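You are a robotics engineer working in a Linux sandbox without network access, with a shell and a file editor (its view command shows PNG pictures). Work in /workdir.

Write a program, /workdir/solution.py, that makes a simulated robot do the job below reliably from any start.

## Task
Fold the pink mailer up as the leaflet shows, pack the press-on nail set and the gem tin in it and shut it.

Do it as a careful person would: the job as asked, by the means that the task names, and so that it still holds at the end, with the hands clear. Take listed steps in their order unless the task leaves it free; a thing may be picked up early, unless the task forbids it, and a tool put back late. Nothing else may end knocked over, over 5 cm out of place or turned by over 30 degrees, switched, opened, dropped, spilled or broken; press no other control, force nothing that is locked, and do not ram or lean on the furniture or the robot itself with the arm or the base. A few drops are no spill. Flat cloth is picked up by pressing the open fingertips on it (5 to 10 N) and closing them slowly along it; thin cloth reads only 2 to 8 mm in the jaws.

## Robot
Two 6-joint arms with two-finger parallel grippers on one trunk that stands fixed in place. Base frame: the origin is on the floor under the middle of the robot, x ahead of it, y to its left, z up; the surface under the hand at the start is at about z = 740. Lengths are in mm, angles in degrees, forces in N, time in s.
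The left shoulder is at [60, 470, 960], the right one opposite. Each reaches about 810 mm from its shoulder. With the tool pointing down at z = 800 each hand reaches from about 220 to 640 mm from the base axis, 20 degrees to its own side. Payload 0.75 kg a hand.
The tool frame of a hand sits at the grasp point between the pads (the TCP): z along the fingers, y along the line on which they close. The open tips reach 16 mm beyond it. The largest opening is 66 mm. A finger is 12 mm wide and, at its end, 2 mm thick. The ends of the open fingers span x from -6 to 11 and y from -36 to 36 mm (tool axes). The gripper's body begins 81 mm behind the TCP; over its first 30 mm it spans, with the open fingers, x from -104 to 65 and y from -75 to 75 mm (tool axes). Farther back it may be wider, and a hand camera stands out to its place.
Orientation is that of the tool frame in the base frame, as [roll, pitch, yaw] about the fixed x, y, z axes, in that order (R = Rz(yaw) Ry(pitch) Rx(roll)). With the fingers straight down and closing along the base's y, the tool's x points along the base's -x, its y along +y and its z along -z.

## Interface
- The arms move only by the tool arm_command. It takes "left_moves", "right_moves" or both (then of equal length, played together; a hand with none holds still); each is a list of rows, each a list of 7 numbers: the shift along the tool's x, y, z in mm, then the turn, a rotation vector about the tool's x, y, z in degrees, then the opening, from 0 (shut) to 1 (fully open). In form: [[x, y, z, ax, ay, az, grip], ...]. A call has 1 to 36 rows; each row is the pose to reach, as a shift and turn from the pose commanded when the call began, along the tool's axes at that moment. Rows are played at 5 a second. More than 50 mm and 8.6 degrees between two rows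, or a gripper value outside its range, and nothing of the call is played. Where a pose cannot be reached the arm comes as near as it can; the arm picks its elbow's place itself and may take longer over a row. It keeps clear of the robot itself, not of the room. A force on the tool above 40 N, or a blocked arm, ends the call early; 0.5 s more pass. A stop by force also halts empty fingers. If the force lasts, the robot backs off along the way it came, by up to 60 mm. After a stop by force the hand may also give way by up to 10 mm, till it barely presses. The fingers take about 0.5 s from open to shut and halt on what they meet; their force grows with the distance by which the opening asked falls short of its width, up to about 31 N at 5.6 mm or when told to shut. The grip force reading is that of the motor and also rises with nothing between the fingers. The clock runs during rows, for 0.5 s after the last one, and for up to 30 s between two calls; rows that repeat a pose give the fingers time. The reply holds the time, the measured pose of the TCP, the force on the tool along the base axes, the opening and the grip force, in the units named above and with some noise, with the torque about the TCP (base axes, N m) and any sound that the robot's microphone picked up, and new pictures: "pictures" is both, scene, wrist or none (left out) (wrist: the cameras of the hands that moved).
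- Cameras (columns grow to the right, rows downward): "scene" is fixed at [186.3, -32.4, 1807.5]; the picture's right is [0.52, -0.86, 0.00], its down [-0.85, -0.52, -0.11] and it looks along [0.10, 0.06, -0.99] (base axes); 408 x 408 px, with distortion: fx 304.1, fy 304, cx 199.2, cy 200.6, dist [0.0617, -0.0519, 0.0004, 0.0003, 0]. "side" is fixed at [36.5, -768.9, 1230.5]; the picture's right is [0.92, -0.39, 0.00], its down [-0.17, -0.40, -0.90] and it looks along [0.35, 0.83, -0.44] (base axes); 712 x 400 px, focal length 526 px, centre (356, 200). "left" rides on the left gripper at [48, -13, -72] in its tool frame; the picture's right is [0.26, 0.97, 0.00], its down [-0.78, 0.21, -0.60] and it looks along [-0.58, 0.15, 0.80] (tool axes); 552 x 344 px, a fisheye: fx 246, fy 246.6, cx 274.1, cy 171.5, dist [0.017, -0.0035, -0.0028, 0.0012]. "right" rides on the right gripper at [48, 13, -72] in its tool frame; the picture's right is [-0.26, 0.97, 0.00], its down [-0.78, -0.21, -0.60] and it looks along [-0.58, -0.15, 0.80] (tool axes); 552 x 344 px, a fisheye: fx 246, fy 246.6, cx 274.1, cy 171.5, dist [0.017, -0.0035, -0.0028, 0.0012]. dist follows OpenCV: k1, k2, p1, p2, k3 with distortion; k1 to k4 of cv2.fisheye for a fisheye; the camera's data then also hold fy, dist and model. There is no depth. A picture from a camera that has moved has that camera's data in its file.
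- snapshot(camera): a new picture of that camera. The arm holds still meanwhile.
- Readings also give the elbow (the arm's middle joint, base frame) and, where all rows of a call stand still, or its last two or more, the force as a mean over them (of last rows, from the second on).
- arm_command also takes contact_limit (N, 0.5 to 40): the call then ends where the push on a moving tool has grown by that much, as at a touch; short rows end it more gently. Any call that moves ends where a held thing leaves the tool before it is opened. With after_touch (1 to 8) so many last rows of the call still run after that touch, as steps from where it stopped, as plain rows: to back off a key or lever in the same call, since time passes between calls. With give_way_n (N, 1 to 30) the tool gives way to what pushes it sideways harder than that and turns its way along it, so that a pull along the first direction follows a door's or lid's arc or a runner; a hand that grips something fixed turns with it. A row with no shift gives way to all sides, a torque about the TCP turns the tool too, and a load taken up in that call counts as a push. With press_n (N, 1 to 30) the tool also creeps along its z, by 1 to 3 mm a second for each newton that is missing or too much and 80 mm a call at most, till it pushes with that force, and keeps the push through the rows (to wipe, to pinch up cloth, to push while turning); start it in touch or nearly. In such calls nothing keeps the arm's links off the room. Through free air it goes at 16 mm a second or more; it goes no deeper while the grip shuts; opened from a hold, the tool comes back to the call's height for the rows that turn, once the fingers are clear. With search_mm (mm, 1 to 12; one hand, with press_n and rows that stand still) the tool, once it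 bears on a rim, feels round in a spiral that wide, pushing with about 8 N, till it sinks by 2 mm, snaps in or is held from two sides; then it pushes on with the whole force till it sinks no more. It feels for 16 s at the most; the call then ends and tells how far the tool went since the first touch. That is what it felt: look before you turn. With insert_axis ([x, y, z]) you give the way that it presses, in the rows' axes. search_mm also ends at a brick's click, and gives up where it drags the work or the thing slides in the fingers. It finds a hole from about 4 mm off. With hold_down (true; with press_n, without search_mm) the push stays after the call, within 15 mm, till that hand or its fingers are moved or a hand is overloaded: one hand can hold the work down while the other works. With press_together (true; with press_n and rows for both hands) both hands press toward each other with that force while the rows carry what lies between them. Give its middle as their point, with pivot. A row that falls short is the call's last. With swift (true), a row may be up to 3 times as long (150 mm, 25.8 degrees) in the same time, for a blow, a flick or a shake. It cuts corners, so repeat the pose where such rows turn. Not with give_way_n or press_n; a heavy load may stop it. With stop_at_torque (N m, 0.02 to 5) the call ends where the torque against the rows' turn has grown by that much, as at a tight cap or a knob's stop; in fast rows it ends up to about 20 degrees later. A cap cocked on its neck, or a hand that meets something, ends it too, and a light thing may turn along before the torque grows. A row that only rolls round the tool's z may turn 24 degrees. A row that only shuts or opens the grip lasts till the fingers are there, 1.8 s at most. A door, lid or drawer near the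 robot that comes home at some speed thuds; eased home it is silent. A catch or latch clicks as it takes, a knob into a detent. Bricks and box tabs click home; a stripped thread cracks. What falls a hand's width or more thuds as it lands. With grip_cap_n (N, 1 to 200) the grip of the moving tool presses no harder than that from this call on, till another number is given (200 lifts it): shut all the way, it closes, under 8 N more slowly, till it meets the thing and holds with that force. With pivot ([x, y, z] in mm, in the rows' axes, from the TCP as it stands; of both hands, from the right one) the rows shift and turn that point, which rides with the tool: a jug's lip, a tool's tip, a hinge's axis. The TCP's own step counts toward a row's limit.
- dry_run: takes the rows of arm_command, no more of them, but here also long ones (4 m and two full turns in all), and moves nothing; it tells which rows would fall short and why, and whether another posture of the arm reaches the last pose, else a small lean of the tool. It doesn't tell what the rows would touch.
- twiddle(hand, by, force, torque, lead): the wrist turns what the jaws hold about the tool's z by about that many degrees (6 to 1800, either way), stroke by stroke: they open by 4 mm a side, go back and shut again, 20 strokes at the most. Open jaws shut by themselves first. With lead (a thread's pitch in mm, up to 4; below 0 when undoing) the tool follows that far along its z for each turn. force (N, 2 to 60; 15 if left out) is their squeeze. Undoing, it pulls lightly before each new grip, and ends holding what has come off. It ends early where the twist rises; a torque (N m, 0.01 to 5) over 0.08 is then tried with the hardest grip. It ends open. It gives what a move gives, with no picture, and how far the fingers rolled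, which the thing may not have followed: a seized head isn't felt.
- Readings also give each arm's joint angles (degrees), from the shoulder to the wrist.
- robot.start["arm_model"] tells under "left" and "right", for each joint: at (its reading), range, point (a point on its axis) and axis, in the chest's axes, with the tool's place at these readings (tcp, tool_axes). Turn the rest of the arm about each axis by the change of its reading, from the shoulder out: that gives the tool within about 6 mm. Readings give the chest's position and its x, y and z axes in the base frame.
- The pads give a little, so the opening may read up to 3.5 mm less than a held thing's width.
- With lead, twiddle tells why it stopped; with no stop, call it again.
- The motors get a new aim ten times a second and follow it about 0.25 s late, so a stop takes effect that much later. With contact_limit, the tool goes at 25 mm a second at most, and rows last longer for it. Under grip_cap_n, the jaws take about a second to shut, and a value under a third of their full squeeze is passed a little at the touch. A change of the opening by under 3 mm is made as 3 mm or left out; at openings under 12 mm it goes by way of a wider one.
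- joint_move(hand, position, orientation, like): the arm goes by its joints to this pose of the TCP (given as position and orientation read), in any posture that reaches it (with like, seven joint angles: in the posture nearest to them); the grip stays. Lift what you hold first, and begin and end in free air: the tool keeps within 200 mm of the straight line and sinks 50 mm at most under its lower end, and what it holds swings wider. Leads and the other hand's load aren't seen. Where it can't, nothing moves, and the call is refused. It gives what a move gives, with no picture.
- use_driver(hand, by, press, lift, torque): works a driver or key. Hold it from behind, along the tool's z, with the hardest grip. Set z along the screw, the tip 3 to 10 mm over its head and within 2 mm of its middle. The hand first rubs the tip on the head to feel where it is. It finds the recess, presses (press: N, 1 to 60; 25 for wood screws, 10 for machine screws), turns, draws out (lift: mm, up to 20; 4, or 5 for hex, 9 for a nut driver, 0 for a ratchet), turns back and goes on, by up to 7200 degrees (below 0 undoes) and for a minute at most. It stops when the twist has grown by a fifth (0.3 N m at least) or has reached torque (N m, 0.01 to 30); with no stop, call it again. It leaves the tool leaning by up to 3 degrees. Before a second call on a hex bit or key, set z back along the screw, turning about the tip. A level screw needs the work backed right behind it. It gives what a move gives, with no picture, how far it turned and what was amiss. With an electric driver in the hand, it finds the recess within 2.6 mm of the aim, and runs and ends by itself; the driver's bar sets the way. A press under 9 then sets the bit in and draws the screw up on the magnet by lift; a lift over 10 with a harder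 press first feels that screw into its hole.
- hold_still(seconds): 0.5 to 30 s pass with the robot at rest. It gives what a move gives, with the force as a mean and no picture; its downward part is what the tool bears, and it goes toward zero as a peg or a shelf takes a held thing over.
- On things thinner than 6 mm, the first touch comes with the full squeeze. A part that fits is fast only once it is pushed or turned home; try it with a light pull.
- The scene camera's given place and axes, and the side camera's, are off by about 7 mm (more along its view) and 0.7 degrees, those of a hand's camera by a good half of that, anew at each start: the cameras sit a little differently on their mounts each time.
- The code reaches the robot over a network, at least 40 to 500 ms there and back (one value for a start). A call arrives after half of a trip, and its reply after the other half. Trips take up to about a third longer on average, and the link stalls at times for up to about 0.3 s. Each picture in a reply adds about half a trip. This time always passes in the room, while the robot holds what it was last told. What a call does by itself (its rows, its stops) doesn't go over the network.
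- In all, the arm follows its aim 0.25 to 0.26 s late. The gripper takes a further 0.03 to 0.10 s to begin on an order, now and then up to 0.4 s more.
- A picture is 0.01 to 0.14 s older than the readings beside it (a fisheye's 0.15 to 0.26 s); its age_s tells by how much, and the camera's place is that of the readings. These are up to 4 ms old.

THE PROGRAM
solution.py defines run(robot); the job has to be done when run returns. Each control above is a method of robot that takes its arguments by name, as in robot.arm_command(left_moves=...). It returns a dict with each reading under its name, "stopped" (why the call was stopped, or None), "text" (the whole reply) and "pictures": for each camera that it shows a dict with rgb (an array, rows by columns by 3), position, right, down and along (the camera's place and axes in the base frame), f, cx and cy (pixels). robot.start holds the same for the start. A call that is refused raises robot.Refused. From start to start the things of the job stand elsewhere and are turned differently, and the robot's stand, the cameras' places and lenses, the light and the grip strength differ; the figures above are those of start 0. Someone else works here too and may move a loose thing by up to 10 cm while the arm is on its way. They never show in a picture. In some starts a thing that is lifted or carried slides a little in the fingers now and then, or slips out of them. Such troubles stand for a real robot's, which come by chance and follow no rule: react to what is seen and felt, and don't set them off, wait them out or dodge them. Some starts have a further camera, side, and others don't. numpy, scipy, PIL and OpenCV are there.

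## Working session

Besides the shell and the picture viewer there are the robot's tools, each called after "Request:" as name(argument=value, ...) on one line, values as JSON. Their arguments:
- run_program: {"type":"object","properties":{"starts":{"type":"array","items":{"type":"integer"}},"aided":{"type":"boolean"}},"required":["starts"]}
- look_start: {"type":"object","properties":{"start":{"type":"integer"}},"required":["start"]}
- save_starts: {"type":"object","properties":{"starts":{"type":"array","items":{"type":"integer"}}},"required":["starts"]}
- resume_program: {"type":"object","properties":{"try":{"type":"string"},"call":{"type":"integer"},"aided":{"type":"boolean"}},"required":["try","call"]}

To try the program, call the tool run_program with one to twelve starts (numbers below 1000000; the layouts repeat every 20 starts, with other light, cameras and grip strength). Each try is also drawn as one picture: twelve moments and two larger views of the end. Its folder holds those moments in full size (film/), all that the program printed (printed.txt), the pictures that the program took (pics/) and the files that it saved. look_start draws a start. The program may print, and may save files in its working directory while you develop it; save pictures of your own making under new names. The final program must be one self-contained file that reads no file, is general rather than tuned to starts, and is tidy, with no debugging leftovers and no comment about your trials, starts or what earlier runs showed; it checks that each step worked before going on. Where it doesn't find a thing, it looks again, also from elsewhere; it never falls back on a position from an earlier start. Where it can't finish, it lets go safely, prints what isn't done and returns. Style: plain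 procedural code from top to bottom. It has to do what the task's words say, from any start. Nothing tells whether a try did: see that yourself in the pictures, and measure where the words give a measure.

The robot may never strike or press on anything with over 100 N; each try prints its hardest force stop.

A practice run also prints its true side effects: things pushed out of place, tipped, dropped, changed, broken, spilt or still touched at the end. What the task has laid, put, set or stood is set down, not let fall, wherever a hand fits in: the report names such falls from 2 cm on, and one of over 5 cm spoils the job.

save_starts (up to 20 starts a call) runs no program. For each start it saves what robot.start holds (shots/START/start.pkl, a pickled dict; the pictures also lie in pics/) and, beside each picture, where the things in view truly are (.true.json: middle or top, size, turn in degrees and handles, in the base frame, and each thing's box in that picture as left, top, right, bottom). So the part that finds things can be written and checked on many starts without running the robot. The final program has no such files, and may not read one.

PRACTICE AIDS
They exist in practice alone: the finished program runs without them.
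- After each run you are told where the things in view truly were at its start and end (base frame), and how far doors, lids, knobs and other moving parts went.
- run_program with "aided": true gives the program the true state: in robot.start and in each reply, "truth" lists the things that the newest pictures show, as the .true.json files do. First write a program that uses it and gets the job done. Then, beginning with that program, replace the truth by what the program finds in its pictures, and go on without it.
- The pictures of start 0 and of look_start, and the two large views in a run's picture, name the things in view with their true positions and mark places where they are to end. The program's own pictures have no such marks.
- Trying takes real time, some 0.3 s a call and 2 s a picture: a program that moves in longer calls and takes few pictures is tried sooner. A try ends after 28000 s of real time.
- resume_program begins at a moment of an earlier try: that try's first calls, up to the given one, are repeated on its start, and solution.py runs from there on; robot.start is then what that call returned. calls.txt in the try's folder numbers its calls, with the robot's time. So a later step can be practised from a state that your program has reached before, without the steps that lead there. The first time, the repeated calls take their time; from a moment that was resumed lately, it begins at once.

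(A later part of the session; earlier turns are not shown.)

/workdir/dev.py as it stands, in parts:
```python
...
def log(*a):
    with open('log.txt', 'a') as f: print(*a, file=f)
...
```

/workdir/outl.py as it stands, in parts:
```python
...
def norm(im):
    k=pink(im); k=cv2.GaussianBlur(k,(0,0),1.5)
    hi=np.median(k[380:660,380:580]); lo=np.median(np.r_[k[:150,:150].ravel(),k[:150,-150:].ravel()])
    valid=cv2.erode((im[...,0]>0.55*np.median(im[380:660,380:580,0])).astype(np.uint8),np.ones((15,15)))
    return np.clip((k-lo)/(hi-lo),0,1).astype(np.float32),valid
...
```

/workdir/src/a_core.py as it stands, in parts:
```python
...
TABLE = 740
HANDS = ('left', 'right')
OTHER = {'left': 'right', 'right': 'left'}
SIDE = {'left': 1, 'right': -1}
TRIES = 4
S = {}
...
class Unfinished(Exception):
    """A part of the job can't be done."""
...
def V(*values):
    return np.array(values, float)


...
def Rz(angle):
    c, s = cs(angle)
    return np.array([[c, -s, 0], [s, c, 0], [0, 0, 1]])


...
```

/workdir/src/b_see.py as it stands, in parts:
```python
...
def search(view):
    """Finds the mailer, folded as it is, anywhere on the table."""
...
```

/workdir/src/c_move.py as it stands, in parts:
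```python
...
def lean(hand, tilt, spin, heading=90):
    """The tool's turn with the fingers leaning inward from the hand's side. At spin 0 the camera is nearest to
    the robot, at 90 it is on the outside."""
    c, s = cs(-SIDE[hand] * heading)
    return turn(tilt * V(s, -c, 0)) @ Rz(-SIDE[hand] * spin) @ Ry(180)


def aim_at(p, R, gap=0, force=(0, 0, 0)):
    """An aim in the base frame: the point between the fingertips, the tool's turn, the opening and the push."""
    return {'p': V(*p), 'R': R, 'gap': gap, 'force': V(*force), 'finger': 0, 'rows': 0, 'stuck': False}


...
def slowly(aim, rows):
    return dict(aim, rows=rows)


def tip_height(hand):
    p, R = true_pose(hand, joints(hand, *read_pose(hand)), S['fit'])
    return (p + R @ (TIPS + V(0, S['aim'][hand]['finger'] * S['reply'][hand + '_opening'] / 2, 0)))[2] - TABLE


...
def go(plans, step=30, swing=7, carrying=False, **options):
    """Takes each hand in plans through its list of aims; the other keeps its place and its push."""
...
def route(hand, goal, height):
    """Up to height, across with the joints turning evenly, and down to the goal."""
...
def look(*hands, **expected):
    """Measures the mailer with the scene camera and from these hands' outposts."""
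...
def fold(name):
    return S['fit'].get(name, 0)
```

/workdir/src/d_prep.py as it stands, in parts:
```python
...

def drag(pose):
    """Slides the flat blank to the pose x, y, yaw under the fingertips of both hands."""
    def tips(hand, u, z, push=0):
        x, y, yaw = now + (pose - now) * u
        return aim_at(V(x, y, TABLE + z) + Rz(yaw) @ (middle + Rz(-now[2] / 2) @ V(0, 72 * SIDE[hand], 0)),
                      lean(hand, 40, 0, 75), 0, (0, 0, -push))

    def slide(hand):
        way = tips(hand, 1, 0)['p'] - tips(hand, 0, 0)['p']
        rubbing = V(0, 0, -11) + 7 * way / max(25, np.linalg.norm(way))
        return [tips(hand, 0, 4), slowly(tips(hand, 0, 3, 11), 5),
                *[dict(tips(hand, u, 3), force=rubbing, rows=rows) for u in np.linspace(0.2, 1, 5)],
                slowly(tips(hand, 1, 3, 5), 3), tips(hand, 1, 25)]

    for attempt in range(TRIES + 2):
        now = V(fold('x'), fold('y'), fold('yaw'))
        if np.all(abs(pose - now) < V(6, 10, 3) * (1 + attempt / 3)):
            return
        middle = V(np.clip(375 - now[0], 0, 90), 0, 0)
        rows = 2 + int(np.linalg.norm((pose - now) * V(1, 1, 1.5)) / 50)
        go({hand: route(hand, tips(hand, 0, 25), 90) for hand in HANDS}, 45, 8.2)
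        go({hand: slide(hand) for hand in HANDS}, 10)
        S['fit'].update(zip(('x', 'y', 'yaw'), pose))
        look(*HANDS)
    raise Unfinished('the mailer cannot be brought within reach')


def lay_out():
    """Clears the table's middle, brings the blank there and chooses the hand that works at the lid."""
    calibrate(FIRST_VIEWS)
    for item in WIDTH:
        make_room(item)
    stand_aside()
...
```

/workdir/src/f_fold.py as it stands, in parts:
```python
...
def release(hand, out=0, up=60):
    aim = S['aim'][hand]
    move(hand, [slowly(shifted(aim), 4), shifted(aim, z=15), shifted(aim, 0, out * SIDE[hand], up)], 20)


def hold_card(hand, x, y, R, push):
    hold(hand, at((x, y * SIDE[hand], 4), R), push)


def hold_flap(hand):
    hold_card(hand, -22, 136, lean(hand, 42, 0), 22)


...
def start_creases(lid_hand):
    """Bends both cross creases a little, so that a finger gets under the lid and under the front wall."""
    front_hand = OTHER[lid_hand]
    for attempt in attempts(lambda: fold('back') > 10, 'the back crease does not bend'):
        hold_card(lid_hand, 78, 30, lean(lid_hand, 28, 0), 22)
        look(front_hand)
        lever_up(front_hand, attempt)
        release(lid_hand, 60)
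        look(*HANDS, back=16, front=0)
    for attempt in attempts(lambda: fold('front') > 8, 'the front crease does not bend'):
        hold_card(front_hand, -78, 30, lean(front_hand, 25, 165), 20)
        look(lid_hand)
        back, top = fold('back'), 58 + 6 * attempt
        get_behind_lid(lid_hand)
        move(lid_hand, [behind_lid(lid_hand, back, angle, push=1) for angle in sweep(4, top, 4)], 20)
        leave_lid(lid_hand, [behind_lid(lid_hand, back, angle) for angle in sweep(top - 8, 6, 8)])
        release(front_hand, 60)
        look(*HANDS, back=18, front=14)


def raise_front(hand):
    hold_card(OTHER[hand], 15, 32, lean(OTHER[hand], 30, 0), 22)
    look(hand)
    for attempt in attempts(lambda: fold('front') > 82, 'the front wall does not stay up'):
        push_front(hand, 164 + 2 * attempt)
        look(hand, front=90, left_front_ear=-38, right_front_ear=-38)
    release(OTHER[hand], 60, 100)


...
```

```bash
cd /workdir && cat > ed.py <<'E'
def sub(f,a,b):
    f='/workdir/src/'+f; s=open(f).read(); assert s.count(a)==1,(f,s.count(a),a); open(f,'w').write(s.replace(a,b))
def redef(f,name,text):
    import re
    f='/workdir/src/'+f; s=open(f).read(); a=s.index('def %s('%name)
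    m=re.search(r'\n\n\n',s[a:]); b=a+m.start() if m else len(s)
    text=text.strip('\n')
    open(f,'w').write(s[:a]+text+s[b:] if text else s[:a]+s[b+3:])
E
python - <<'E'
from ed import *
redef('d_prep.py','drag','''
def drag(pose):
    """Slides the flat blank to the pose x, y, yaw, with one hand's fingertips on each of its sides."""
    def tips(hand, point, u, z, push=0):
        x, y, yaw = now + (pose - now) * u
        return aim_at(V(x, y, TABLE + z) + Rz(yaw) @ V(point[0], point[1] * SIDE[hand], 0), lean(hand, 35, 0, 75), 0,
                      (0, 0, -push))

    def handiest(hand):
        return min([(-78, 108), (0, 175), (78, 108), (155, 100)],
                   key=lambda point: max(abs(tips(hand, point, u, 0)['p'][0] - 385) for u in (0, 1)))

    def slide(hand, point):
        level = tip_height(hand)
        way = tips(hand, point, 1, 0)['p'] - tips(hand, point, 0, 0)['p']
        rubbing = V(0, 0, -8) + 5.5 * way / max(8, np.linalg.norm(way))
        return [dict(tips(hand, point, u, level), force=rubbing, rows=1) for u in np.linspace(0, 1, rows)] \\
            + [slowly(tips(hand, point, 1, level, 3), 4), tips(hand, point, 1, 25)]

    for attempt in range(TRIES + 2):
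        now = V(fold('x'), fold('y'), fold('yaw'))
        if np.all(abs(pose - now) < V(7, 12, 3) * (1 + attempt / 3)):
            return
        points = {hand: handiest(hand) for hand in HANDS}
        rows = 6 + int(np.linalg.norm((pose - now) * V(1, 1, 3)) / 9)
        go({hand: route(hand, tips(hand, points[hand], 0, 25), 90) for hand in HANDS}, 45, 8.2)
        go({hand: [tips(hand, points[hand], 0, 4), slowly(tips(hand, points[hand], 0, 3, 8), 5)] for hand in HANDS}, 10)
        go({hand: slide(hand, points[hand]) for hand in HANDS}, 10)
        S['fit'].update(zip(('x', 'y', 'yaw'), pose))
        look(*HANDS)
    raise Unfinished('the mailer cannot be brought within reach')
''')
sub('f_fold.py','''def hold_flap(hand):''','''def hold_floor(hand):
    hold_card(hand, 15, 32, lean(hand, 30, 0), 22)


def look_level(holder, **expected):
    """Looks with the floor held down, as the half-creased blank may rock over onto its lid."""
    hold_floor(holder)
    look(OTHER[holder], **expected)
    release(holder, 60)


def hold_flap(hand):''')
sub('f_fold.py',"        look(*HANDS, back=16, front=0)\n","        look_level(lid_hand, back=16, front=0)\n")
sub('f_fold.py',"        look(*HANDS, back=18, front=14)\n","        look_level(lid_hand, back=18, front=14)\n")
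sub('f_fold.py',"    hold_card(OTHER[hand], 15, 32, lean(OTHER[hand], 30, 0), 22)\n","    hold_floor(OTHER[hand])\n")
E
./mk; python -c "import solution"
```

```text
(no output)
```

Request:
run_program(starts=[11,5], aided=true)

```text
start 11: the program ran to its end; ended at 644 s after 455 calls; force stops 0; side effects: none; picture: runs/051_start11/film.png
truly, at the start (base frame, mm): pink mailer middle [355.0, -54.0, 741.0], turned -56.0 degrees; press-on nail set middle [300.0, -265.0, 748.0], turned 140.0 degrees; pink mailer inside top [358.0, -52.0, 743.0], turned -56.0 degrees; gem tin middle [278.0, 295.0, 748.0], turned -71.0 degrees; pink mailer left back ear middle [361.0, 79.0, 741.0], turned to 0.0 degrees (shut 90.0, open 0.0); pink mailer left inner wall middle [252.0, 97.0, 741.0], turned to -0.0 degrees (shut 90.0, open 0.0); pink mailer left wall top middle [270.0, 70.0, 741.0], turned to -0.0 degrees (shut 90.0, open 0.0); pink mailer left outer wall middle [289.0, 43.0, 741.0], turned to -0.0 degrees (shut 90.0, open 0.0); pink mailer left lid wing middle [433.0, 117.0, 741.0], turned to 0.0 degrees (shut 90.0, open 0.0); pink mailer right front ear middle [349.0, -188.0, 741.0], turned to -0.0 degrees (shut 90.0, open 0.0); pink mailer right outer wall middle [421.0, -152.0, 741.0], turned to -0.0 degrees (shut 90.0, open 0.0); pink mailer right wall top middle [440.0, -179.0, 741.0], turned to -0.0 degrees (shut 90.0, open 0.0); pink mailer right inner wall middle [458.0, -206.0, 741.0], turned to -0.0 degrees (shut 90.0, open 0.0); pink mailer back wall middle [422.0, -9.0, 741.0], turned to -0.0 degrees (shut 90.0, open 0.0); pink mailer left front ear middle [229.0, -10.0, 741.0], turned to -0.0 degrees (shut 90.0, open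 0.0); pink mailer front wall middle [288.0, -100.0, 741.0], turned to 0.0 degrees (shut 90.0, open 0.0)
truly, at the end (base frame, mm): pink mailer middle [374.0, 37.0, 756.0], turned -89.0 degrees; press-on nail set middle [314.0, -349.0, 748.0], turned 138.0 degrees; pink mailer inside top [379.0, 37.0, 756.0], turned -89.0 degrees; gem tin middle [278.0, 295.0, 748.0], turned -71.0 degrees; pink mailer left inner wall middle [372.0, 220.0, 756.0], turned to 0.0 degrees (shut 90.0, open 0.0); pink mailer left wall top middle [373.0, 188.0, 756.0], turned to -0.0 degrees (shut 90.0, open 0.0); purple towel middle [618.0, 514.0, 763.0], its own corners [[540.0, 578.0, 743.0], [612.0, 461.0, 742.0], [729.0, 457.0, 743.0], [583.0, 596.0, 751.0]], 25% lying open; pink mailer left outer wall middle [373.0, 155.0, 756.0], turned to 0.0 degrees (shut 90.0, open 0.0); pink mailer right inner wall middle [377.0, -146.0, 756.0], turned to 0.0 degrees (shut 90.0, open 0.0); pink mailer left front ear middle [297.0, 143.0, 777.0], turned to 0.1 degrees (shut 90.0, open 0.0); pink mailer left back ear middle [451.0, 145.0, 742.0], turned to -0.0 degrees (shut 90.0, open 0.0); pink mailer right wall top middle [376.0, -114.0, 756.0], turned to -0.0 degrees (shut 90.0, open 0.0); pink mailer left lid wing middle [532.0, 137.0, 742.0], turned to -0.0 degrees (shut 90.0, open 0.0); pink mailer right outer wall middle [376.0, -81.0, 756.0], turned to 0.0 degrees (shut 90.0, open 0.0); pink mailer right front ear middle [299.0, -72.0, 777.0], turned to 0.0 degrees (shut 90.0, open 0.0); pink mailer right back ear middle [453.0, -70.0, 742.0], turned to 0.0 degrees (shut 90.0, open 0.0)
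truly, parts that move: pink mailer left back ear turns from 90 (shut) to 0 (open) degrees: 0 at the start, 0 to 0 on the way, -0 at the end; pink mailer left inner wall turns from 90 (shut) to 0 (open) degrees: -0 at the start, -0 to 0.1 on the way, 0 at the end; pink mailer left wall top turns from 90 (shut) to 0 (open) degrees: -0 at the start, -0.1 to -0 on the way, -0 at the end; pink mailer left outer wall turns from 90 (shut) to 0 (open) degrees: -0 at the start, -0 to 2.9 on the way, 0 at the end; pink mailer left lid wing turns from 90 (shut) to 0 (open) degrees: 0 at the start, 0 to 0 on the way, -0 at the end; pink mailer right front ear turns from 90 (shut) to 0 (open) degrees: -0 at the start, -0 to -0 on the way, 0 at the end; pink mailer right outer wall turns from 90 (shut) to 0 (open) degrees: -0 at the start, -0 to 3 on the way, 0 at the end; pink mailer right wall top turns from 90 (shut) to 0 (open) degrees: -0 at the start, -0.1 to -0 on the way, -0 at the end
The job is not finished: the front crease does not bend.

start 5: the program ran to its end; ended at 676 s after 418 calls; force stops 3, the hardest at 49 N; side effects: none; picture: runs/051_start5/film.png
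truly, at the start (base frame, mm): pink mailer middle [382.0, -37.0, 741.0], turned -143.0 degrees; press-on nail set middle [324.0, -354.0, 748.0], turned 29.0 degrees; pink mailer inside top [385.0, -40.0, 743.0], turned -143.0 degrees; gem tin middle [337.0, 281.0, 748.0], turned -107.0 degrees; pink mailer front wall middle [333.0, 27.0, 741.0], turned to 0.0 degrees (shut 90.0, open 0.0); pink mailer left front ear middle [420.0, 91.0, 741.0], turned to -0.0 degrees (shut 90.0, open 0.0); pink mailer left outer wall middle [476.0, 34.0, 741.0], turned to -0.0 degrees (shut 90.0, open 0.0); pink mailer right front ear middle [248.0, -38.0, 741.0], turned to -0.0 degrees (shut 90.0, open 0.0); pink mailer right lid wing middle [401.0, -225.0, 741.0], turned to 0.0 degrees (shut 90.0, open 0.0); pink mailer right back ear middle [345.0, -165.0, 741.0], turned to 0.0 degrees (shut 90.0, open 0.0); pink mailer left wall top middle [502.0, 54.0, 741.0], turned to -0.0 degrees (shut 90.0, open 0.0); pink mailer left inner wall middle [528.0, 73.0, 741.0], turned to -0.0 degrees (shut 90.0, open 0.0); pink mailer right outer wall middle [288.0, -108.0, 741.0], turned to -0.0 degrees (shut 90.0, open 0.0); pink mailer lid middle [479.0, -165.0, 741.0], turned to -0.0 degrees (shut 90.0, open 0.0); pink mailer back wall middle [431.0, -102.0, 741.0], turned to -0.0 degrees (shut 90.0, open 0.0); pink mailer right wall top middle [262.0, -128.0, 741.0], turned to -0.0 degrees (shut 90.0, open 0.0)
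truly, at the end (base frame, mm): pink mailer middle [390.0, -78.0, 761.0], turned -74.0 degrees; press-on nail set middle [324.0, -354.0, 748.0], turned 29.0 degrees; pink mailer inside top [394.0, -77.0, 760.0], turned -74.0 degrees; gem tin middle [337.0, 281.0, 748.0], turned -107.0 degrees; pink mailer right inner wall middle [439.0, -254.0, 761.0], turned to 0.0 degrees (shut 90.0, open 0.0); pink mailer right front ear middle [375.0, -194.0, 807.0], turned to -1.0 degrees (shut 90.0, open 0.0); pink mailer right wall top middle [430.0, -223.0, 761.0], turned to -0.0 degrees (shut 90.0, open 0.0); pink mailer right outer wall middle [421.0, -192.0, 761.0], turned to -0.0 degrees (shut 90.0, open 0.0); purple towel middle [618.0, 514.0, 763.0], its own corners [[540.0, 578.0, 743.0], [612.0, 461.0, 742.0], [729.0, 457.0, 743.0], [584.0, 596.0, 751.0]], 25% lying open; pink mailer right back ear middle [492.0, -161.0, 742.0], turned to -0.3 degrees (shut 90.0, open 0.0); pink mailer front wall middle [347.0, -90.0, 808.0], turned to 75.8 degrees (shut 90.0, open 0.0); pink mailer left inner wall middle [340.0, 98.0, 761.0], turned to 0.1 degrees (shut 90.0, open 0.0); pink mailer right lid wing middle [568.0, -130.0, 742.0], turned to 0.0 degrees (shut 90.0, open 0.0); pink mailer left wall top middle [349.0, 67.0, 761.0], turned to -0.1 degrees (shut 90.0, open 0.0); pink mailer back wall middle [464.0, -57.0, 742.0], turned to 21.2 degrees (shut 90.0, open 0.0); pink mailer left back ear middle [434.0, 46.0, 742.0], turned to -0.4 degrees (shut 90.0, open 0.0)
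truly, parts that move: pink mailer front wall turns from 90 (shut) to 0 (open) degrees: 0 at the start, 0 to 139.4 on the way, 75.8 at the end; pink mailer left front ear turns from 90 (shut) to 0 (open) degrees: -0 at the start, -9.5 to 0.1 on the way, -1 at the end; pink mailer left outer wall turns from 90 (shut) to 0 (open) degrees: -0 at the start, -0 to 4.1 on the way, 0.1 at the end; pink mailer right front ear turns from 90 (shut) to 0 (open) degrees: -0 at the start, -9.5 to 0.1 on the way, -1 at the end; pink mailer right lid wing turns from 90 (shut) to 0 (open) degrees: 0 at the start, 0 to 0 on the way, 0 at the end; pink mailer right back ear turns from 90 (shut) to 0 (open) degrees: 0 at the start, -0.3 to 0 on the way, -0.3 at the end; pink mailer left wall top turns from 90 (shut) to 0 (open) degrees: -0 at the start, -0.1 to -0 on the way, -0.1 at the end; pink mailer left inner wall turns from 90 (shut) to 0 (open) degrees: -0 at the start, -0 to 0.1 on the way, 0.1 at the end
The job is not finished: the mailer is not to be seen.
```

```bash
cd /workdir && cat > lg <<'E'
#!/bin/sh
# lg RUN [pattern to drop]
for d in runs/$1_start*; do echo "== $d"; sed -e 's/ s(.*//' -e 's/(the readings are from.*//' $d/log.txt | grep -Ev "${2:-NOTHING}" | cut -c1-220; done
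E
chmod +x lg; ./lg 051 item
```

```text
== runs/051_start11
0 ## lay_out  t=0
26 cal (351 -51 34)e(-3.5 3.2 0.3)
52 see slr (351 -51 34)e(-3.6 3.3 0.3) d0.01
59 see slr (375 -9 6)e(-4.0 3.7 0.1) d0.02
66 see slr (384 -2 1)e(-3.6 4.1 0.6) d0.01
100 learn right False
104 cal (387 -4 0)e(-1.1 1.8 0.5)
104 ## start_creases right t=229
109 see sl (387 -4 0)e(-1.2 1.6 0.5) d0.01
120 see sl (387 -4 -0)e(-1.2 1.0 -0.1) f=0/1 b=15/15 d0.01
126 see sr (388 -3 0)e(-1.2 1.8 0.0) d0.01
128 SHORT right hand  row 2 (row 2: joint 2 at its end (1 is at the shoulder); short by 8.0 m
129 SHORT left hand  row 1 (row 1: the arm would meet the robot's body; short by 9.0 mm and 1
130 SHORT left hand  row 1 (row 1: the arm would meet the robot's body; short by 36.0 mm and 
131 SHORT left hand  row 1 (row 1: the arm would meet the robot's body; short by 36.0 mm and 
132 SHORT left hand  row 1 (row 1: the arm would meet the robot's body; short by 36.0 mm and 
133 SHORT left hand  row 1 (row 1: the arm would meet the robot's body; short by 18.0 mm and 
134 SHORT left hand  row 1 (row 1: the arm would meet the robot's body; short by 36.0 mm and 
135 SHORT left hand  row 1 (row 1: the arm would meet the robot's body; short by 36.0 mm and 
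136 SHORT left hand  row 1 (row 1: the arm would meet the robot's body; short by 35.0 mm and 
137 SHORT left hand  row 1 (row 1: the arm would meet the robot's body; short by 37.0 mm and 
138 SHORT left hand  row 1 (row 1: the arm would meet the robot's body; short by 35.0 mm and 
139 SHORT left hand  row 1 (row 1: the arm would meet the robot's body; short by 36.0 mm and 
140 SHORT left hand  row 1 (row 1: the arm would meet the robot's body; short by 36.0 mm and 
141 SHORT left hand  row 1 (row 1: the arm would meet the robot's body; short by 35.0 mm and 
142 SHORT left hand  row 1 (row 1: the arm would meet the robot's body; short by 36.0 mm and 
143 SHORT left hand  row 1 (row 1: the arm would meet the robot's body; short by 36.0 mm and 
144 SHORT left hand  row 1 (row 1: the arm would meet the robot's body; short by 36.0 mm and 
145 SHORT left hand  row 1 (row 1: the arm would meet the robot's body; short by 35.0 mm and 
146 SHORT left hand  row 1 (row 1: the arm would meet the robot's body; short by 34.0 mm and 
147 SHORT left hand  row 1 (row 1: the arm would meet the robot's body; short by 35.0 mm and 
148 SHORT left hand  row 1 (row 1: the arm would meet the robot's body; short by 35.0 mm and 
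149 SHORT left hand  row 1 (row 1: the arm would meet the robot's body; short by 35.0 mm and 
150 SHORT left hand  row 1 (row 1: the arm would meet the robot's body; short by 37.0 mm and 
151 SHORT left hand  row 1 (row 1: the arm would meet the robot's body; short by 34.0 mm and 
152 SHORT left hand  row 1 (row 1: the arm would meet the robot's body; short by 36.0 mm and 
153 SHORT left hand  row 1 (row 1: the arm would meet the robot's body; short by 35.0 mm and 
154 SHORT left hand  row 1 (row 1: the arm would meet the robot's body; short by 37.0 mm and 
155 SHORT left hand  row 1 (row 1: the arm would meet the robot's body; short by 35.0 mm and 
156 SHORT left hand  row 1 (row 1: the arm would meet the robot's body; short by 36.0 mm and 
157 SHORT left hand  row 1 (row 1: the arm would meet the robot's body; short by 35.0 mm and 
158 SHORT left hand  row 1 (row 1: the arm would meet the robot's body; short by 36.0 mm and 
159 SHORT left hand  row 1 (row 1: the arm would meet the robot's body; short by 35.0 mm and 
160 SHORT left hand  row 1 (row 1: the arm would meet the robot's body; short by 35.0 mm and 
161 SHORT left hand  row 1 (row 1: the arm would meet the robot's body; short by 36.0 mm and 
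162 SHORT left hand  row 1 (row 1: the arm would meet the robot's body; short by 36.0 mm and 
163 SHORT left hand  row 1 (row 1: the arm would meet the robot's body; short by 36.0 mm and 
164 SHORT left hand  row 1 (row 1: the arm would meet the robot's body; short by 35.0 mm and 
165 SHORT left hand  row 1 (row 1: the arm would meet the robot's body; short by 36.0 mm and 
166 SHORT left hand  row 1 (row 1: the arm would meet the robot's body; short by 35.0 mm and 
167 SHORT left hand  row 1 (row 1: the arm would meet the robot's body; short by 28.0 mm and 
168 SHORT left hand  row 1 (row 1: the arm would meet the robot's body; short by 19.0 mm and 
169 SHORT left hand  row 1 (row 1: the arm would meet the robot's body; short by 11.0 mm and 
176 see sl (377 25 -1)e(-1.1 0.6 0.5) f=-0/0 b=14/15 d0.01
179 SHORT left hand  row 10 (row 10: the arm would meet the robot's body; short by 4.0 mm and
180 SHORT left hand  row 1 (row 1: the arm would meet the robot's body; short by 30.0 mm and 
181 SHORT left hand  row 1 (row 1: the arm would meet the robot's body; short by 31.0 mm and 
182 SHORT left hand  row 1 (row 1: the arm would meet the robot's body; short by 32.0 mm and 
183 SHORT left hand  row 1 (row 1: the arm would meet the robot's body; short by 29.0 mm and 
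184 SHORT left hand  row 1 (row 1: the arm would meet the robot's body; short by 31.0 mm and 
185 SHORT left hand  row 1 (row 1: the arm would meet the robot's body; short by 32.0 mm and 
186 SHORT left hand  row 1 (row 1: the arm would meet the robot's body; short by 29.0 mm and 
187 SHORT left hand  row 1 (row 1: the arm would meet the robot's body; short by 29.0 mm and 
188 SHORT left hand  row 1 (row 1: the arm would meet the robot's body; short by 29.0 mm and 
189 SHORT left hand  row 1 (row 1: the arm would meet the robot's body; short by 30.0 mm and 
190 SHORT left hand  row 1 (row 1: the arm would meet the robot's body; short by 30.0 mm and 
191 SHORT left hand  row 1 (row 1: the arm would meet the robot's body; short by 30.0 mm and 
192 SHORT left hand  row 1 (row 1: the arm would meet the robot's body; short by 31.0 mm and 
193 SHORT left hand  row 1 (row 1: the arm would meet the robot's body; short by 31.0 mm and 
194 SHORT left hand  row 1 (row 1: the arm would meet the robot's body; short by 30.0 mm and 
195 SHORT left hand  row 1 (row 1: the arm would meet the robot's body; short by 16.0 mm and 
196 SHORT left hand  row 1 (row 1: the arm would meet the robot's body; short by 15.0 mm and 
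197 SHORT left hand  row 1 (row 1: the arm would meet the robot's body; short by 16.0 mm and 
198 SHORT left hand  row 1 (row 1: the arm would meet the robot's body; short by 15.0 mm and 
199 SHORT left hand  row 1 (row 1: the arm would meet the robot's body; short by 32.0 mm and 
202 see sr (379 23 -0)e(-1.0 1.8 -0.4) d0.01
203 SHORT left hand  row 1 (row 1: the arm would meet the robot's body; short by 32.0 mm and 
204 SHORT left hand  row 1 (row 1: the arm would meet the robot's body; short by 30.0 mm and 
205 SHORT left hand  row 1 (row 1: the arm would meet the robot's body; short by 31.0 mm and 
206 SHORT left hand  row 1 (row 1: the arm would meet the robot's body; short by 31.0 mm and 
207 SHORT left hand  row 1 (row 1: the arm would meet the robot's body; short by 30.0 mm and 
208 SHORT left hand  row 1 (row 1: the arm would meet the robot's body; short by 30.0 mm and 
209 SHORT left hand  row 1 (row 1: the arm would meet the robot's body; short by 30.0 mm and 
210 SHORT left hand  row 1 (row 1: the arm would meet the robot's body; short by 30.0 mm and 
211 SHORT left hand  row 1 (row 1: the arm would meet the robot's body; short by 30.0 mm and 
212 SHORT left hand  row 1 (row 1: the arm would meet the robot's body; short by 31.0 mm and 
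213 SHORT left hand  row 1 (row 1: the arm would meet the robot's body; short by 29.0 mm and 
214 SHORT left hand  row 1 (row 1: the arm would meet the robot's body; short by 30.0 mm and 
215 SHORT left hand  row 1 (row 1: the arm would meet the robot's body; short by 30.0 mm and 
216 SHORT left hand  row 1 (row 1: the arm would meet the robot's body; short by 31.0 mm and 
217 SHORT left hand  row 1 (row 1: the arm would meet the robot's body; short by 29.0 mm and 
218 SHORT left hand  row 1 (row 1: the arm would meet the robot's body; short by 31.0 mm and 
219 SHORT left hand  row 1 (row 1: the arm would meet the robot's body; short by 31.0 mm and 
220 SHORT left hand  row 1 (row 1: the arm would meet the robot's body; short by 30.0 mm and 
221 SHORT left hand  row 1 (row 1: the arm would meet the robot's body; short by 15.0 mm and 
222 SHORT left hand  row 1 (row 1: the arm would meet the robot's body; short by 31.0 mm and 
223 SHORT left hand  row 1 (row 1: the arm would meet the robot's body; short by 31.0 mm and 
224 SHORT left hand  row 1 (row 1: the arm would meet the robot's body; short by 31.0 mm and 
225 SHORT left hand  row 1 (row 1: the arm would meet the robot's body; short by 32.0 mm and 
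226 SHORT left hand  row 1 (row 1: the arm would meet the robot's body; short by 30.0 mm and 
227 SHORT left hand  row 1 (row 1: the arm would meet the robot's body; short by 32.0 mm and 
228 SHORT left hand  row 1 (row 1: the arm would meet the robot's body; short by 32.0 mm and 
229 SHORT left hand  row 1 (row 1: the arm would meet the robot's body; short by 32.0 mm and 
230 SHORT left hand  row 1 (row 1: the arm would meet the robot's body; short by 31.0 mm and 
231 SHORT left hand  row 1 (row 1: the arm would meet the robot's body; short by 31.0 mm and 
232 SHORT left hand  row 1 (row 1: the arm would meet the robot's body; short by 30.0 mm and 
233 SHORT left hand  row 1 (row 1: the arm would meet the robot's body; short by 32.0 mm and 
234 SHORT left hand  row 1 (row 1: the arm would meet the robot's body; short by 30.0 mm and 
235 SHORT left hand  row 1 (row 1: the arm would meet the robot's body; short by 31.0 mm and 
236 SHORT left hand  row 1 (row 1: the arm would meet the robot's body; short by 31.0 mm and 
237 SHORT left hand  row 1 (row 1: the arm would meet the robot's body; short by 31.0 mm and 
238 SHORT left hand  row 1 (row 1: the arm would meet the robot's body; short by 32.0 mm and 
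239 SHORT left hand  row 1 (row 1: the arm would meet the robot's body; short by 31.0 mm and 
240 SHORT left hand  row 1 (row 1: the arm would meet the robot's body; short by 32.0 mm and 
241 SHORT left hand  row 1 (row 1: the arm would meet the robot's body; short by 32.0 mm and 
242 SHORT left hand  row 1 (row 1: the arm would meet the robot's body; short by 31.0 mm and 
243 SHORT left hand  row 1 (row 1: the arm would meet the robot's body; short by 30.0 mm and 
244 SHORT left hand  row 1 (row 1: the arm would meet the robot's body; short by 30.0 mm and 
245 SHORT left hand  row 1 (row 1: the arm would meet the robot's body; short by 31.0 mm and 
246 SHORT left hand  row 1 (row 1: the arm would meet the robot's body; short by 31.0 mm and 
247 SHORT left hand  row 1 (row 1: the arm would meet the robot's body; short by 32.0 mm and 
248 SHORT left hand  row 1 (row 1: the arm would meet the robot's body; short by 32.0 mm and 
249 SHORT left hand  row 1 (row 1: the arm would meet the robot's body; short by 31.0 mm and 
250 SHORT left hand  row 1 (row 1: the arm would meet the robot's body; short by 32.0 mm and 
251 SHORT left hand  row 1 (row 1: the arm would meet the robot's body; short by 32.0 mm and 
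252 SHORT left hand  row 1 (row 1: the arm would meet the robot's body; short by 31.0 mm and 
253 SHORT left hand  row 1 (row 1: the arm would meet the robot's body; short by 31.0 mm and 
254 SHORT left hand  row 1 (row 1: the arm would meet the robot's body; short by 31.0 mm and 
255 SHORT left hand  row 1 (row 1: the arm would meet the robot's body; short by 32.0 mm and 
256 SHORT left hand  row 1 (row 1: the arm would meet the robot's body; short by 32.0 mm and 
257 SHORT left hand  row 1 (row 1: the arm would meet the robot's body; short by 30.0 mm and 
258 SHORT left hand  row 1 (row 1: the arm would meet the robot's body; short by 24.0 mm and 
259 SHORT left hand  row 1 (row 1: the arm would meet the robot's body; short by 17.0 mm and 
260 SHORT left hand  row 1 (row 1: the arm would meet the robot's body; short by 10.0 mm and 
261 SHORT left hand  row 1 (row 1: the arm would meet the robot's body; short by 5.0 mm and 1
268 see sl (375 35 2)e(-1.5 1.3 0.0) f=0/0 b=14/15 d0.01
271 SHORT left hand  row 9 (row 9: the arm would meet the robot's body; short by 5.0 mm and 1
272 SHORT left hand  row 1 (row 1: the arm would meet the robot's body; short by 30.0 mm and 
273 SHORT left hand  row 1 (row 1: the arm would meet the robot's body; short by 30.0 mm and 
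274 SHORT left hand  row 1 (row 1: the arm would meet the robot's body; short by 30.0 mm and 
275 SHORT left hand  row 1 (row 1: the arm would meet the robot's body; short by 30.0 mm and 
276 SHORT left hand  row 1 (row 1: the arm would meet the robot's body; short by 30.0 mm and 
277 SHORT left hand  row 1 (row 1: the arm would meet the robot's body; short by 30.0 mm and 
278 SHORT left hand  row 1 (row 1: the arm would meet the robot's body; short by 29.0 mm and 
279 SHORT left hand  row 1 (row 1: the arm would meet the robot's body; short by 32.0 mm and 
280 SHORT left hand  row 1 (row 1: the arm would meet the robot's body; short by 30.0 mm and 
281 SHORT left hand  row 1 (row 1: the arm would meet the robot's body; short by 28.0 mm and 
282 SHORT left hand  row 1 (row 1: the arm would meet the robot's body; short by 29.0 mm and 
283 SHORT left hand  row 1 (row 1: the arm would meet the robot's body; short by 29.0 mm and 
284 SHORT left hand  row 1 (row 1: the arm would meet the robot's body; short by 31.0 mm and 
285 SHORT left hand  row 1 (row 1: the arm would meet the robot's body; short by 30.0 mm and 
286 SHORT left hand  row 1 (row 1: the arm would meet the robot's body; short by 29.0 mm and 
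289 see sr (377 34 2)e(-1.4 1.2 0.0) d0.01
290 SHORT left hand  row 1 (row 1: the arm would meet the robot's body; short by 30.0 mm and 
291 SHORT left hand  row 1 (row 1: the arm would meet the robot's body; short by 29.0 mm and 
292 SHORT left hand  row 1 (row 1: the arm would meet the robot's body; short by 30.0 mm and 
293 SHORT left hand  row 1 (row 1: the arm would meet the robot's body; short by 29.0 mm and 
294 SHORT left hand  row 1 (row 1: the arm would meet the robot's body; short by 31.0 mm and 
295 SHORT left hand  row 1 (row 1: the arm would meet the robot's body; short by 30.0 mm and 
296 SHORT left hand  row 1 (row 1: the arm would meet the robot's body; short by 30.0 mm and 
297 SHORT left hand  row 1 (row 1: the arm would meet the robot's body; short by 29.0 mm and 
298 SHORT left hand  row 1 (row 1: the arm would meet the robot's body; short by 30.0 mm and 
299 SHORT left hand  row 1 (row 1: the arm would meet the robot's body; short by 29.0 mm and 
300 SHORT left hand  row 1 (row 1: the arm would meet the robot's body; short by 30.0 mm and 
301 SHORT left hand  row 1 (row 1: the arm would meet the robot's body; short by 30.0 mm and 
302 SHORT left hand  row 1 (row 1: the arm would meet the robot's body; short by 29.0 mm and 
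303 SHORT left hand  row 1 (row 1: the arm would meet the robot's body; short by 30.0 mm and 
304 SHORT left hand  row 1 (row 1: the arm would meet the robot's body; short by 30.0 mm and 
< truncated lines 170-380 >
...the robot's body; short by 30.0 mm and
191 SHORT right hand  row 1 (row 1: the arm would meet the robot's body; short by 33.0 mm and
192 SHORT right hand  row 1 (row 1: the arm would meet the robot's body; short by 30.0 mm and
195 see sl (370 -23 4)e(1.8 -0.9 -0.4) d0.00
196 SHORT right hand  row 1 (row 1: the arm would meet the robot's body; short by 30.0 mm and
197 SHORT right hand  row 1 (row 1: the arm would meet the robot's body; short by 32.0 mm and
198 SHORT right hand  row 1 (row 1: the arm would meet the robot's body; short by 31.0 mm and
199 SHORT right hand  row 1 (row 1: the arm would meet the robot's body; short by 31.0 mm and
200 SHORT right hand  row 1 (row 1: the arm would meet the robot's body; short by 29.0 mm and
201 SHORT right hand  row 1 (row 1: the arm would meet the robot's body; short by 31.0 mm and
202 SHORT right hand  row 1 (row 1: the arm would meet the robot's body; short by 34.0 mm and
203 SHORT right hand  row 1 (row 1: the arm would meet the robot's body; short by 29.0 mm and
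204 SHORT right hand  row 1 (row 1: the arm would meet the robot's body; short by 31.0 mm and
205 SHORT right hand  row 1 (row 1: the arm would meet the robot's body; short by 30.0 mm and
206 SHORT right hand  row 1 (row 1: the arm would meet the robot's body; short by 33.0 mm and
207 SHORT right hand  row 1 (row 1: the arm would meet the robot's body; short by 28.0 mm and
208 SHORT right hand  row 1 (row 1: the arm would meet the robot's body; short by 30.0 mm and
209 SHORT right hand  row 1 (row 1: the arm would meet the robot's body; short by 30.0 mm and
210 SHORT right hand  row 1 (row 1: the arm would meet the robot's body; short by 32.0 mm and
211 SHORT right hand  row 1 (row 1: the arm would meet the robot's body; short by 29.0 mm and
212 SHORT right hand  row 1 (row 1: the arm would meet the robot's body; short by 32.0 mm and
213 SHORT right hand  row 1 (row 1: the arm would meet the robot's body; short by 32.0 mm and
214 SHORT right hand  row 1 (row 1: the arm would meet the robot's body; short by 32.0 mm and
215 SHORT right hand  row 1 (row 1: the arm would meet the robot's body; short by 32.0 mm and
216 SHORT right hand  row 1 (row 1: the arm would meet the robot's body; short by 31.0 mm and
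217 SHORT right hand  row 1 (row 1: the arm would meet the robot's body; short by 30.0 mm and
218 SHORT right hand  row 1 (row 1: the arm would meet the robot's body; short by 32.0 mm and
219 SHORT right hand  row 1 (row 1: the arm would meet the robot's body; short by 31.0 mm and
220 SHORT right hand  row 1 (row 1: the arm would meet the robot's body; short by 32.0 mm and
221 SHORT right hand  row 1 (row 1: the arm would meet the robot's body; short by 31.0 mm and
222 SHORT right hand  row 1 (row 1: the arm would meet the robot's body; short by 31.0 mm and
223 SHORT right hand  row 1 (row 1: the arm would meet the robot's body; short by 31.0 mm and
224 SHORT right hand  row 1 (row 1: the arm would meet the robot's body; short by 31.0 mm and
225 SHORT right hand  row 1 (row 1: the arm would meet the robot's body; short by 31.0 mm and
226 SHORT right hand  row 1 (row 1: the arm would meet the robot's body; short by 33.0 mm and
227 SHORT right hand  row 1 (row 1: the arm would meet the robot's body; short by 30.0 mm and
228 SHORT right hand  row 1 (row 1: the arm would meet the robot's body; short by 32.0 mm and
229 SHORT right hand  row 1 (row 1: the arm would meet the robot's body; short by 31.0 mm and
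230 SHORT right hand  row 1 (row 1: the arm would meet the robot's body; short by 30.0 mm and
231 SHORT right hand  row 1 (row 1: the arm would meet the robot's body; short by 30.0 mm and
232 SHORT right hand  row 1 (row 1: the arm would meet the robot's body; short by 33.0 mm and
233 SHORT right hand  row 1 (row 1: the arm would meet the robot's body; short by 32.0 mm and
234 SHORT right hand  row 1 (row 1: the arm would meet the robot's body; short by 33.0 mm and
235 SHORT right hand  row 1 (row 1: the arm would meet the robot's body; short by 31.0 mm and
236 SHORT right hand  row 1 (row 1: the arm would meet the robot's body; short by 32.0 mm and
237 SHORT right hand  row 1 (row 1: the arm would meet the robot's body; short by 30.0 mm and
238 SHORT right hand  row 1 (row 1: the arm would meet the robot's body; short by 30.0 mm and
239 SHORT right hand  row 1 (row 1: the arm would meet the robot's body; short by 31.0 mm and
240 SHORT right hand  row 1 (row 1: the arm would meet the robot's body; short by 32.0 mm and
241 SHORT right hand  row 1 (row 1: the arm would meet the robot's body; short by 30.0 mm and
242 SHORT right hand  row 1 (row 1: the arm would meet the robot's body; short by 30.0 mm and
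243 SHORT right hand  row 1 (row 1: the arm would meet the robot's body; short by 31.0 mm and
244 SHORT right hand  row 1 (row 1: the arm would meet the robot's body; short by 29.0 mm and
245 SHORT right hand  row 1 (row 1: the arm would meet the robot's body; short by 30.0 mm and
246 SHORT right hand  row 1 (row 1: the arm would meet the robot's body; short by 34.0 mm and
247 SHORT right hand  row 1 (row 1: the arm would meet the robot's body; short by 32.0 mm and
248 SHORT right hand  row 1 (row 1: the arm would meet the robot's body; short by 30.0 mm and
249 SHORT right hand  row 1 (row 1: the arm would meet the robot's body; short by 32.0 mm and
250 SHORT right hand  row 1 (row 1: the arm would meet the robot's body; short by 23.0 mm and
251 SHORT right hand  row 1 (row 1: the arm would meet the robot's body; short by 18.0 mm and
252 SHORT right hand  row 1 (row 1: the arm would meet the robot's body; short by 11.0 mm and
253 SHORT right hand  row 1 (row 1: the arm would meet the robot's body; short by 3.0 mm and 
260 see sr (365 -53 4)e(1.1 -1.4 0.1) f=8/10 b=22/22 d0.01
263 SHORT right hand  row 9 (row 9: the arm would meet the robot's body; short by 4.0 mm and 
264 SHORT right hand  row 1 (row 1: the arm would meet the robot's body; short by 26.0 mm and
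265 SHORT right hand  row 1 (row 1: the arm would meet the robot's body; short by 29.0 mm and
266 SHORT right hand  row 1 (row 1: the arm would meet the robot's body; short by 27.0 mm and
267 SHORT right hand  row 1 (row 1: the arm would meet the robot's body; short by 28.0 mm and
268 SHORT right hand  row 1 (row 1: the arm would meet the robot's body; short by 27.0 mm and
269 SHORT right hand  row 1 (row 1: the arm would meet the robot's body; short by 28.0 mm and
270 SHORT right hand  row 1 (row 1: the arm would meet the robot's body; short by 27.0 mm and
271 SHORT right hand  row 1 (row 1: the arm would meet the robot's body; short by 28.0 mm and
272 SHORT right hand  row 1 (row 1: the arm would meet the robot's body; short by 27.0 mm and
273 SHORT right hand  row 1 (row 1: the arm would meet the robot's body; short by 29.0 mm and
274 SHORT right hand  row 1 (row 1: the arm would meet the robot's body; short by 28.0 mm and
275 SHORT right hand  row 1 (row 1: the arm would meet the robot's body; short by 27.0 mm and
276 SHORT right hand  row 1 (row 1: the arm would meet the robot's body; short by 25.0 mm and
277 SHORT right hand  row 1 (row 1: the arm would meet the robot's body; short by 27.0 mm and
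278 SHORT right hand  row 1 (row 1: the arm would meet the robot's body; short by 27.0 mm and
279 SHORT right hand  row 1 (row 1: the arm would meet the robot's body; short by 28.0 mm and
280 SHORT right hand  row 1 (row 1: the arm would meet the robot's body; short by 28.0 mm and
281 SHORT right hand  row 1 (row 1: the arm would meet the robot's body; short by 27.0 mm and
282 SHORT right hand  row 1 (row 1: the arm would meet the robot's body; short by 28.0 mm and
283 SHORT right hand  row 1 (row 1: the arm would meet the robot's body; short by 27.0 mm and
284 SHORT right hand  row 1 (row 1: the arm would meet the robot's body; short by 26.0 mm and
285 SHORT right hand  row 1 (row 1: the arm would meet the robot's body; short by 27.0 mm and
288 see sl (366 -51 5)e(2.3 0.0 0.7) TILT8 f=3/8 d0.03
289 SHORT right hand  row 1 (row 1: the arm would meet the robot's body; short by 27.0 mm and
290 SHORT right hand  row 1 (row 1: the arm would meet the robot's body; short by 28.0 mm and
291 SHORT right hand  row 1 (row 1: the arm would meet the robot's body; short by 27.0 mm and
292 SHORT right hand  row 1 (row 1: the arm would meet the robot's body; short by 27.0 mm and
293 SHORT right hand  row 1 (row 1: the arm would meet the robot's body; short by 30.0 mm and
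294 SHORT right hand  row 1 (row 1: the arm would meet the robot's body; short by 27.0 mm and
295 SHORT right hand  row 1 (row 1: the arm would meet the robot's body; short by 25.0 mm and
296 SHORT right hand  row 1 (row 1: the arm would meet the robot's body; short by 29.0 mm and
297 SHORT right hand  row 1 (row 1: the arm would meet the robot's body; short by 26.0 mm and
298 SHORT right hand  row 1 (row 1: the arm would meet the robot's body; short by 27.0 mm and
299 SHORT right hand  row 1 (row 1: the arm would meet the robot's body; short by 28.0 mm and
300 SHORT right hand  row 1 (row 1: the arm would meet the robot's body; short by 27.0 mm and
301 SHORT right hand  row 1 (row 1: the arm would meet the robot's body; short by 30.0 mm and
302 SHORT right hand  row 1 (row 1: the arm would meet the robot's body; short by 27.0 mm and
303 SHORT right hand  row 1 (row 1: the arm would meet the robot's body; short by 28.0 mm and
304 SHORT right hand  row 1 (row 1: the arm would meet the robot's body; short by 27.0 mm and
305 SHORT right hand  row 1 (row 1: the arm would meet the robot's body; short by 27.0 mm and
306 SHORT right hand  row 1 (row 1: the arm would meet the robot's body; short by 28.0 mm and
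307 SHORT right hand  row 1 (row 1: the arm would meet the robot's body; short by 27.0 mm and
308 SHORT right hand  row 1 (row 1: the arm would meet the robot's body; short by 28.0 mm and
309 SHORT right hand  row 1 (row 1: the arm would meet the robot's body; short by 28.0 mm and
310 SHORT right hand  row 1 (row 1: the arm would meet the robot's body; short by 26.0 mm and
311 SHORT right hand  row 1 (row 1: the arm would meet the robot's body; short by 28.0 mm and
312 SHORT right hand  row 1 (row 1: the arm would meet the robot's body; short by 29.0 mm and
313 SHORT right hand  row 1 (row 1: the arm would meet the robot's body; short by 28.0 mm and
314 SHORT right hand  row 1 (row 1: the arm would meet the robot's body; short by 27.0 mm and
315 SHORT right hand  row 1 (row 1: the arm would meet the robot's body; short by 27.0 mm and
316 SHORT right hand  row 1 (row 1: the arm would meet the robot's body; short by 27.0 mm and
317 SHORT right hand  row 1 (row 1: the arm would meet the robot's body; short by 28.0 mm and
318 SHORT right hand  row 1 (row 1: the arm would meet the robot's body; short by 26.0 mm and
319 SHORT right hand  row 1 (row 1: the arm would meet the robot's body; short by 27.0 mm and
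320 SHORT right hand  row 1 (row 1: the arm would meet the robot's body; short by 30.0 mm and
321 SHORT right hand  row 1 (row 1: the arm would meet the robot's body; short by 27.0 mm and
322 SHORT right hand  row 1 (row 1: the arm would meet the robot's body; short by 28.0 mm and
323 SHORT right hand  row 1 (row 1: the arm would meet the robot's body; short by 28.0 mm and
324 SHORT right hand  row 1 (row 1: the arm would meet the robot's body; short by 28.0 mm and
325 SHORT right hand  row 1 (row 1: the arm would meet the robot's body; short by 28.0 mm and
326 SHORT right hand  row 1 (row 1: the arm would meet the robot's body; short by 27.0 mm and
327 SHORT right hand  row 1 (row 1: the arm would meet the robot's body; short by 26.0 mm and
328 SHORT right hand  row 1 (row 1: the arm would meet the robot's body; short by 28.0 mm and
329 SHORT right hand  row 1 (row 1: the arm would meet the robot's body; short by 27.0 mm and
330 SHORT right hand  row 1 (row 1: the arm would meet the robot's body; short by 29.0 mm and
331 SHORT right hand  row 1 (row 1: the arm would meet the robot's body; short by 28.0 mm and
332 SHORT right hand  row 1 (row 1: the arm would meet the robot's body; short by 28.0 mm and
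333 SHORT right hand  row 1 (row 1: the arm would meet the robot's body; short by 29.0 mm and
334 SHORT right hand  row 1 (row 1: the arm would meet the robot's body; short by 29.0 mm and
335 SHORT right hand  row 1 (row 1: the arm would meet the robot's body; short by 28.0 mm and
336 SHORT right hand  row 1 (row 1: the arm would meet the robot's body; short by 29.0 mm and
337 SHORT right hand  row 1 (row 1: the arm would meet the robot's body; short by 27.0 mm and
338 SHORT right hand  row 1 (row 1: the arm would meet the robot's body; short by 27.0 mm and
339 SHORT right hand  row 1 (row 1: the arm would meet the robot's body; short by 29.0 mm and
340 SHORT right hand  row 1 (row 1: the arm would meet the robot's body; short by 27.0 mm and
341 SHORT right hand  row 1 (row 1: the arm would meet the robot's body; short by 29.0 mm and
342 SHORT right hand  row 1 (row 1: the arm would meet the robot's body; short by 27.0 mm and
343 SHORT right hand  row 1 (row 1: the arm would meet the robot's body; short by 28.0 mm and
344 SHORT right hand  row 1 (row 1: the arm would meet the robot's body; short by 27.0 mm and
345 SHORT right hand  row 1 (row 1: the arm would meet the robot's body; short by 29.0 mm and
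346 SHORT right hand  row 1 (row 1: the arm would meet the robot's body; short by 29.0 mm and
347 SHORT right hand  row 1 (row 1: the arm would meet the robot's body; short by 21.0 mm and
348 SHORT right hand  row 1 (row 1: the arm would meet the robot's body; short by 14.0 mm and
349 SHORT right hand  row 1 (row 1: the arm would meet the robot's body; short by 9.0 mm and 
350 SHORT right hand  row 1 (row 1: the arm would meet the robot's body; short by 3.0 mm and 
357 see sr (362 -77 6)e(0.6 -1.3 -0.4) f=13/16 b=22/22 d0.01
358 ## raise_front right t=551
363 see sr (362 -77 6)e(0.8 -1.4 -0.4) d0.00
365 SHORT right hand  row 1 (row 1: the arm would meet the robot's body; short by 20.0 mm and
366 SHORT right hand  row 1 (row 1: the arm would meet the robot's body; short by 5.0 mm and 
367 STOP stopped in row 3 (left hand): the force on the tool passed its limit at 43 N 
375 see slr (360 -74 6)e(1.3 -1.1 -0.5) d0.00
380 see sr (363 -79 6)e(1.3 -1.2 -0.2) d0.00
382 SHORT right hand  row 1 (row 1: the arm would meet the robot's body; short by 17.0 mm and
383 STOP stopped in row 3 (left hand): the force on the tool passed its limit at 49 N 
391 see slr (362 -77 6)e(1.5 -1.7 -0.3) d0.00
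396 see sr (366 -84 6)e(0.7 -1.7 -0.0) d0.00
400 STOP stopped in row 7 (right hand): the force on the tool passed its limit at 40 N 
408 LOST slr (366 -84 6)e(-24.3 -5.7 -10.0) TILT21 f=14/76 d0.35
412 LOST slr (366 -84 6)e(-24.3 -5.7 -10.0) TILT21 f=14/76 d0.27
416 LOST slr (366 -84 6)e(-24.3 -5.7 -10.0) TILT21 f=14/76 d0.42
PRINT The job is not finished: the mailer is not to be seen.
```

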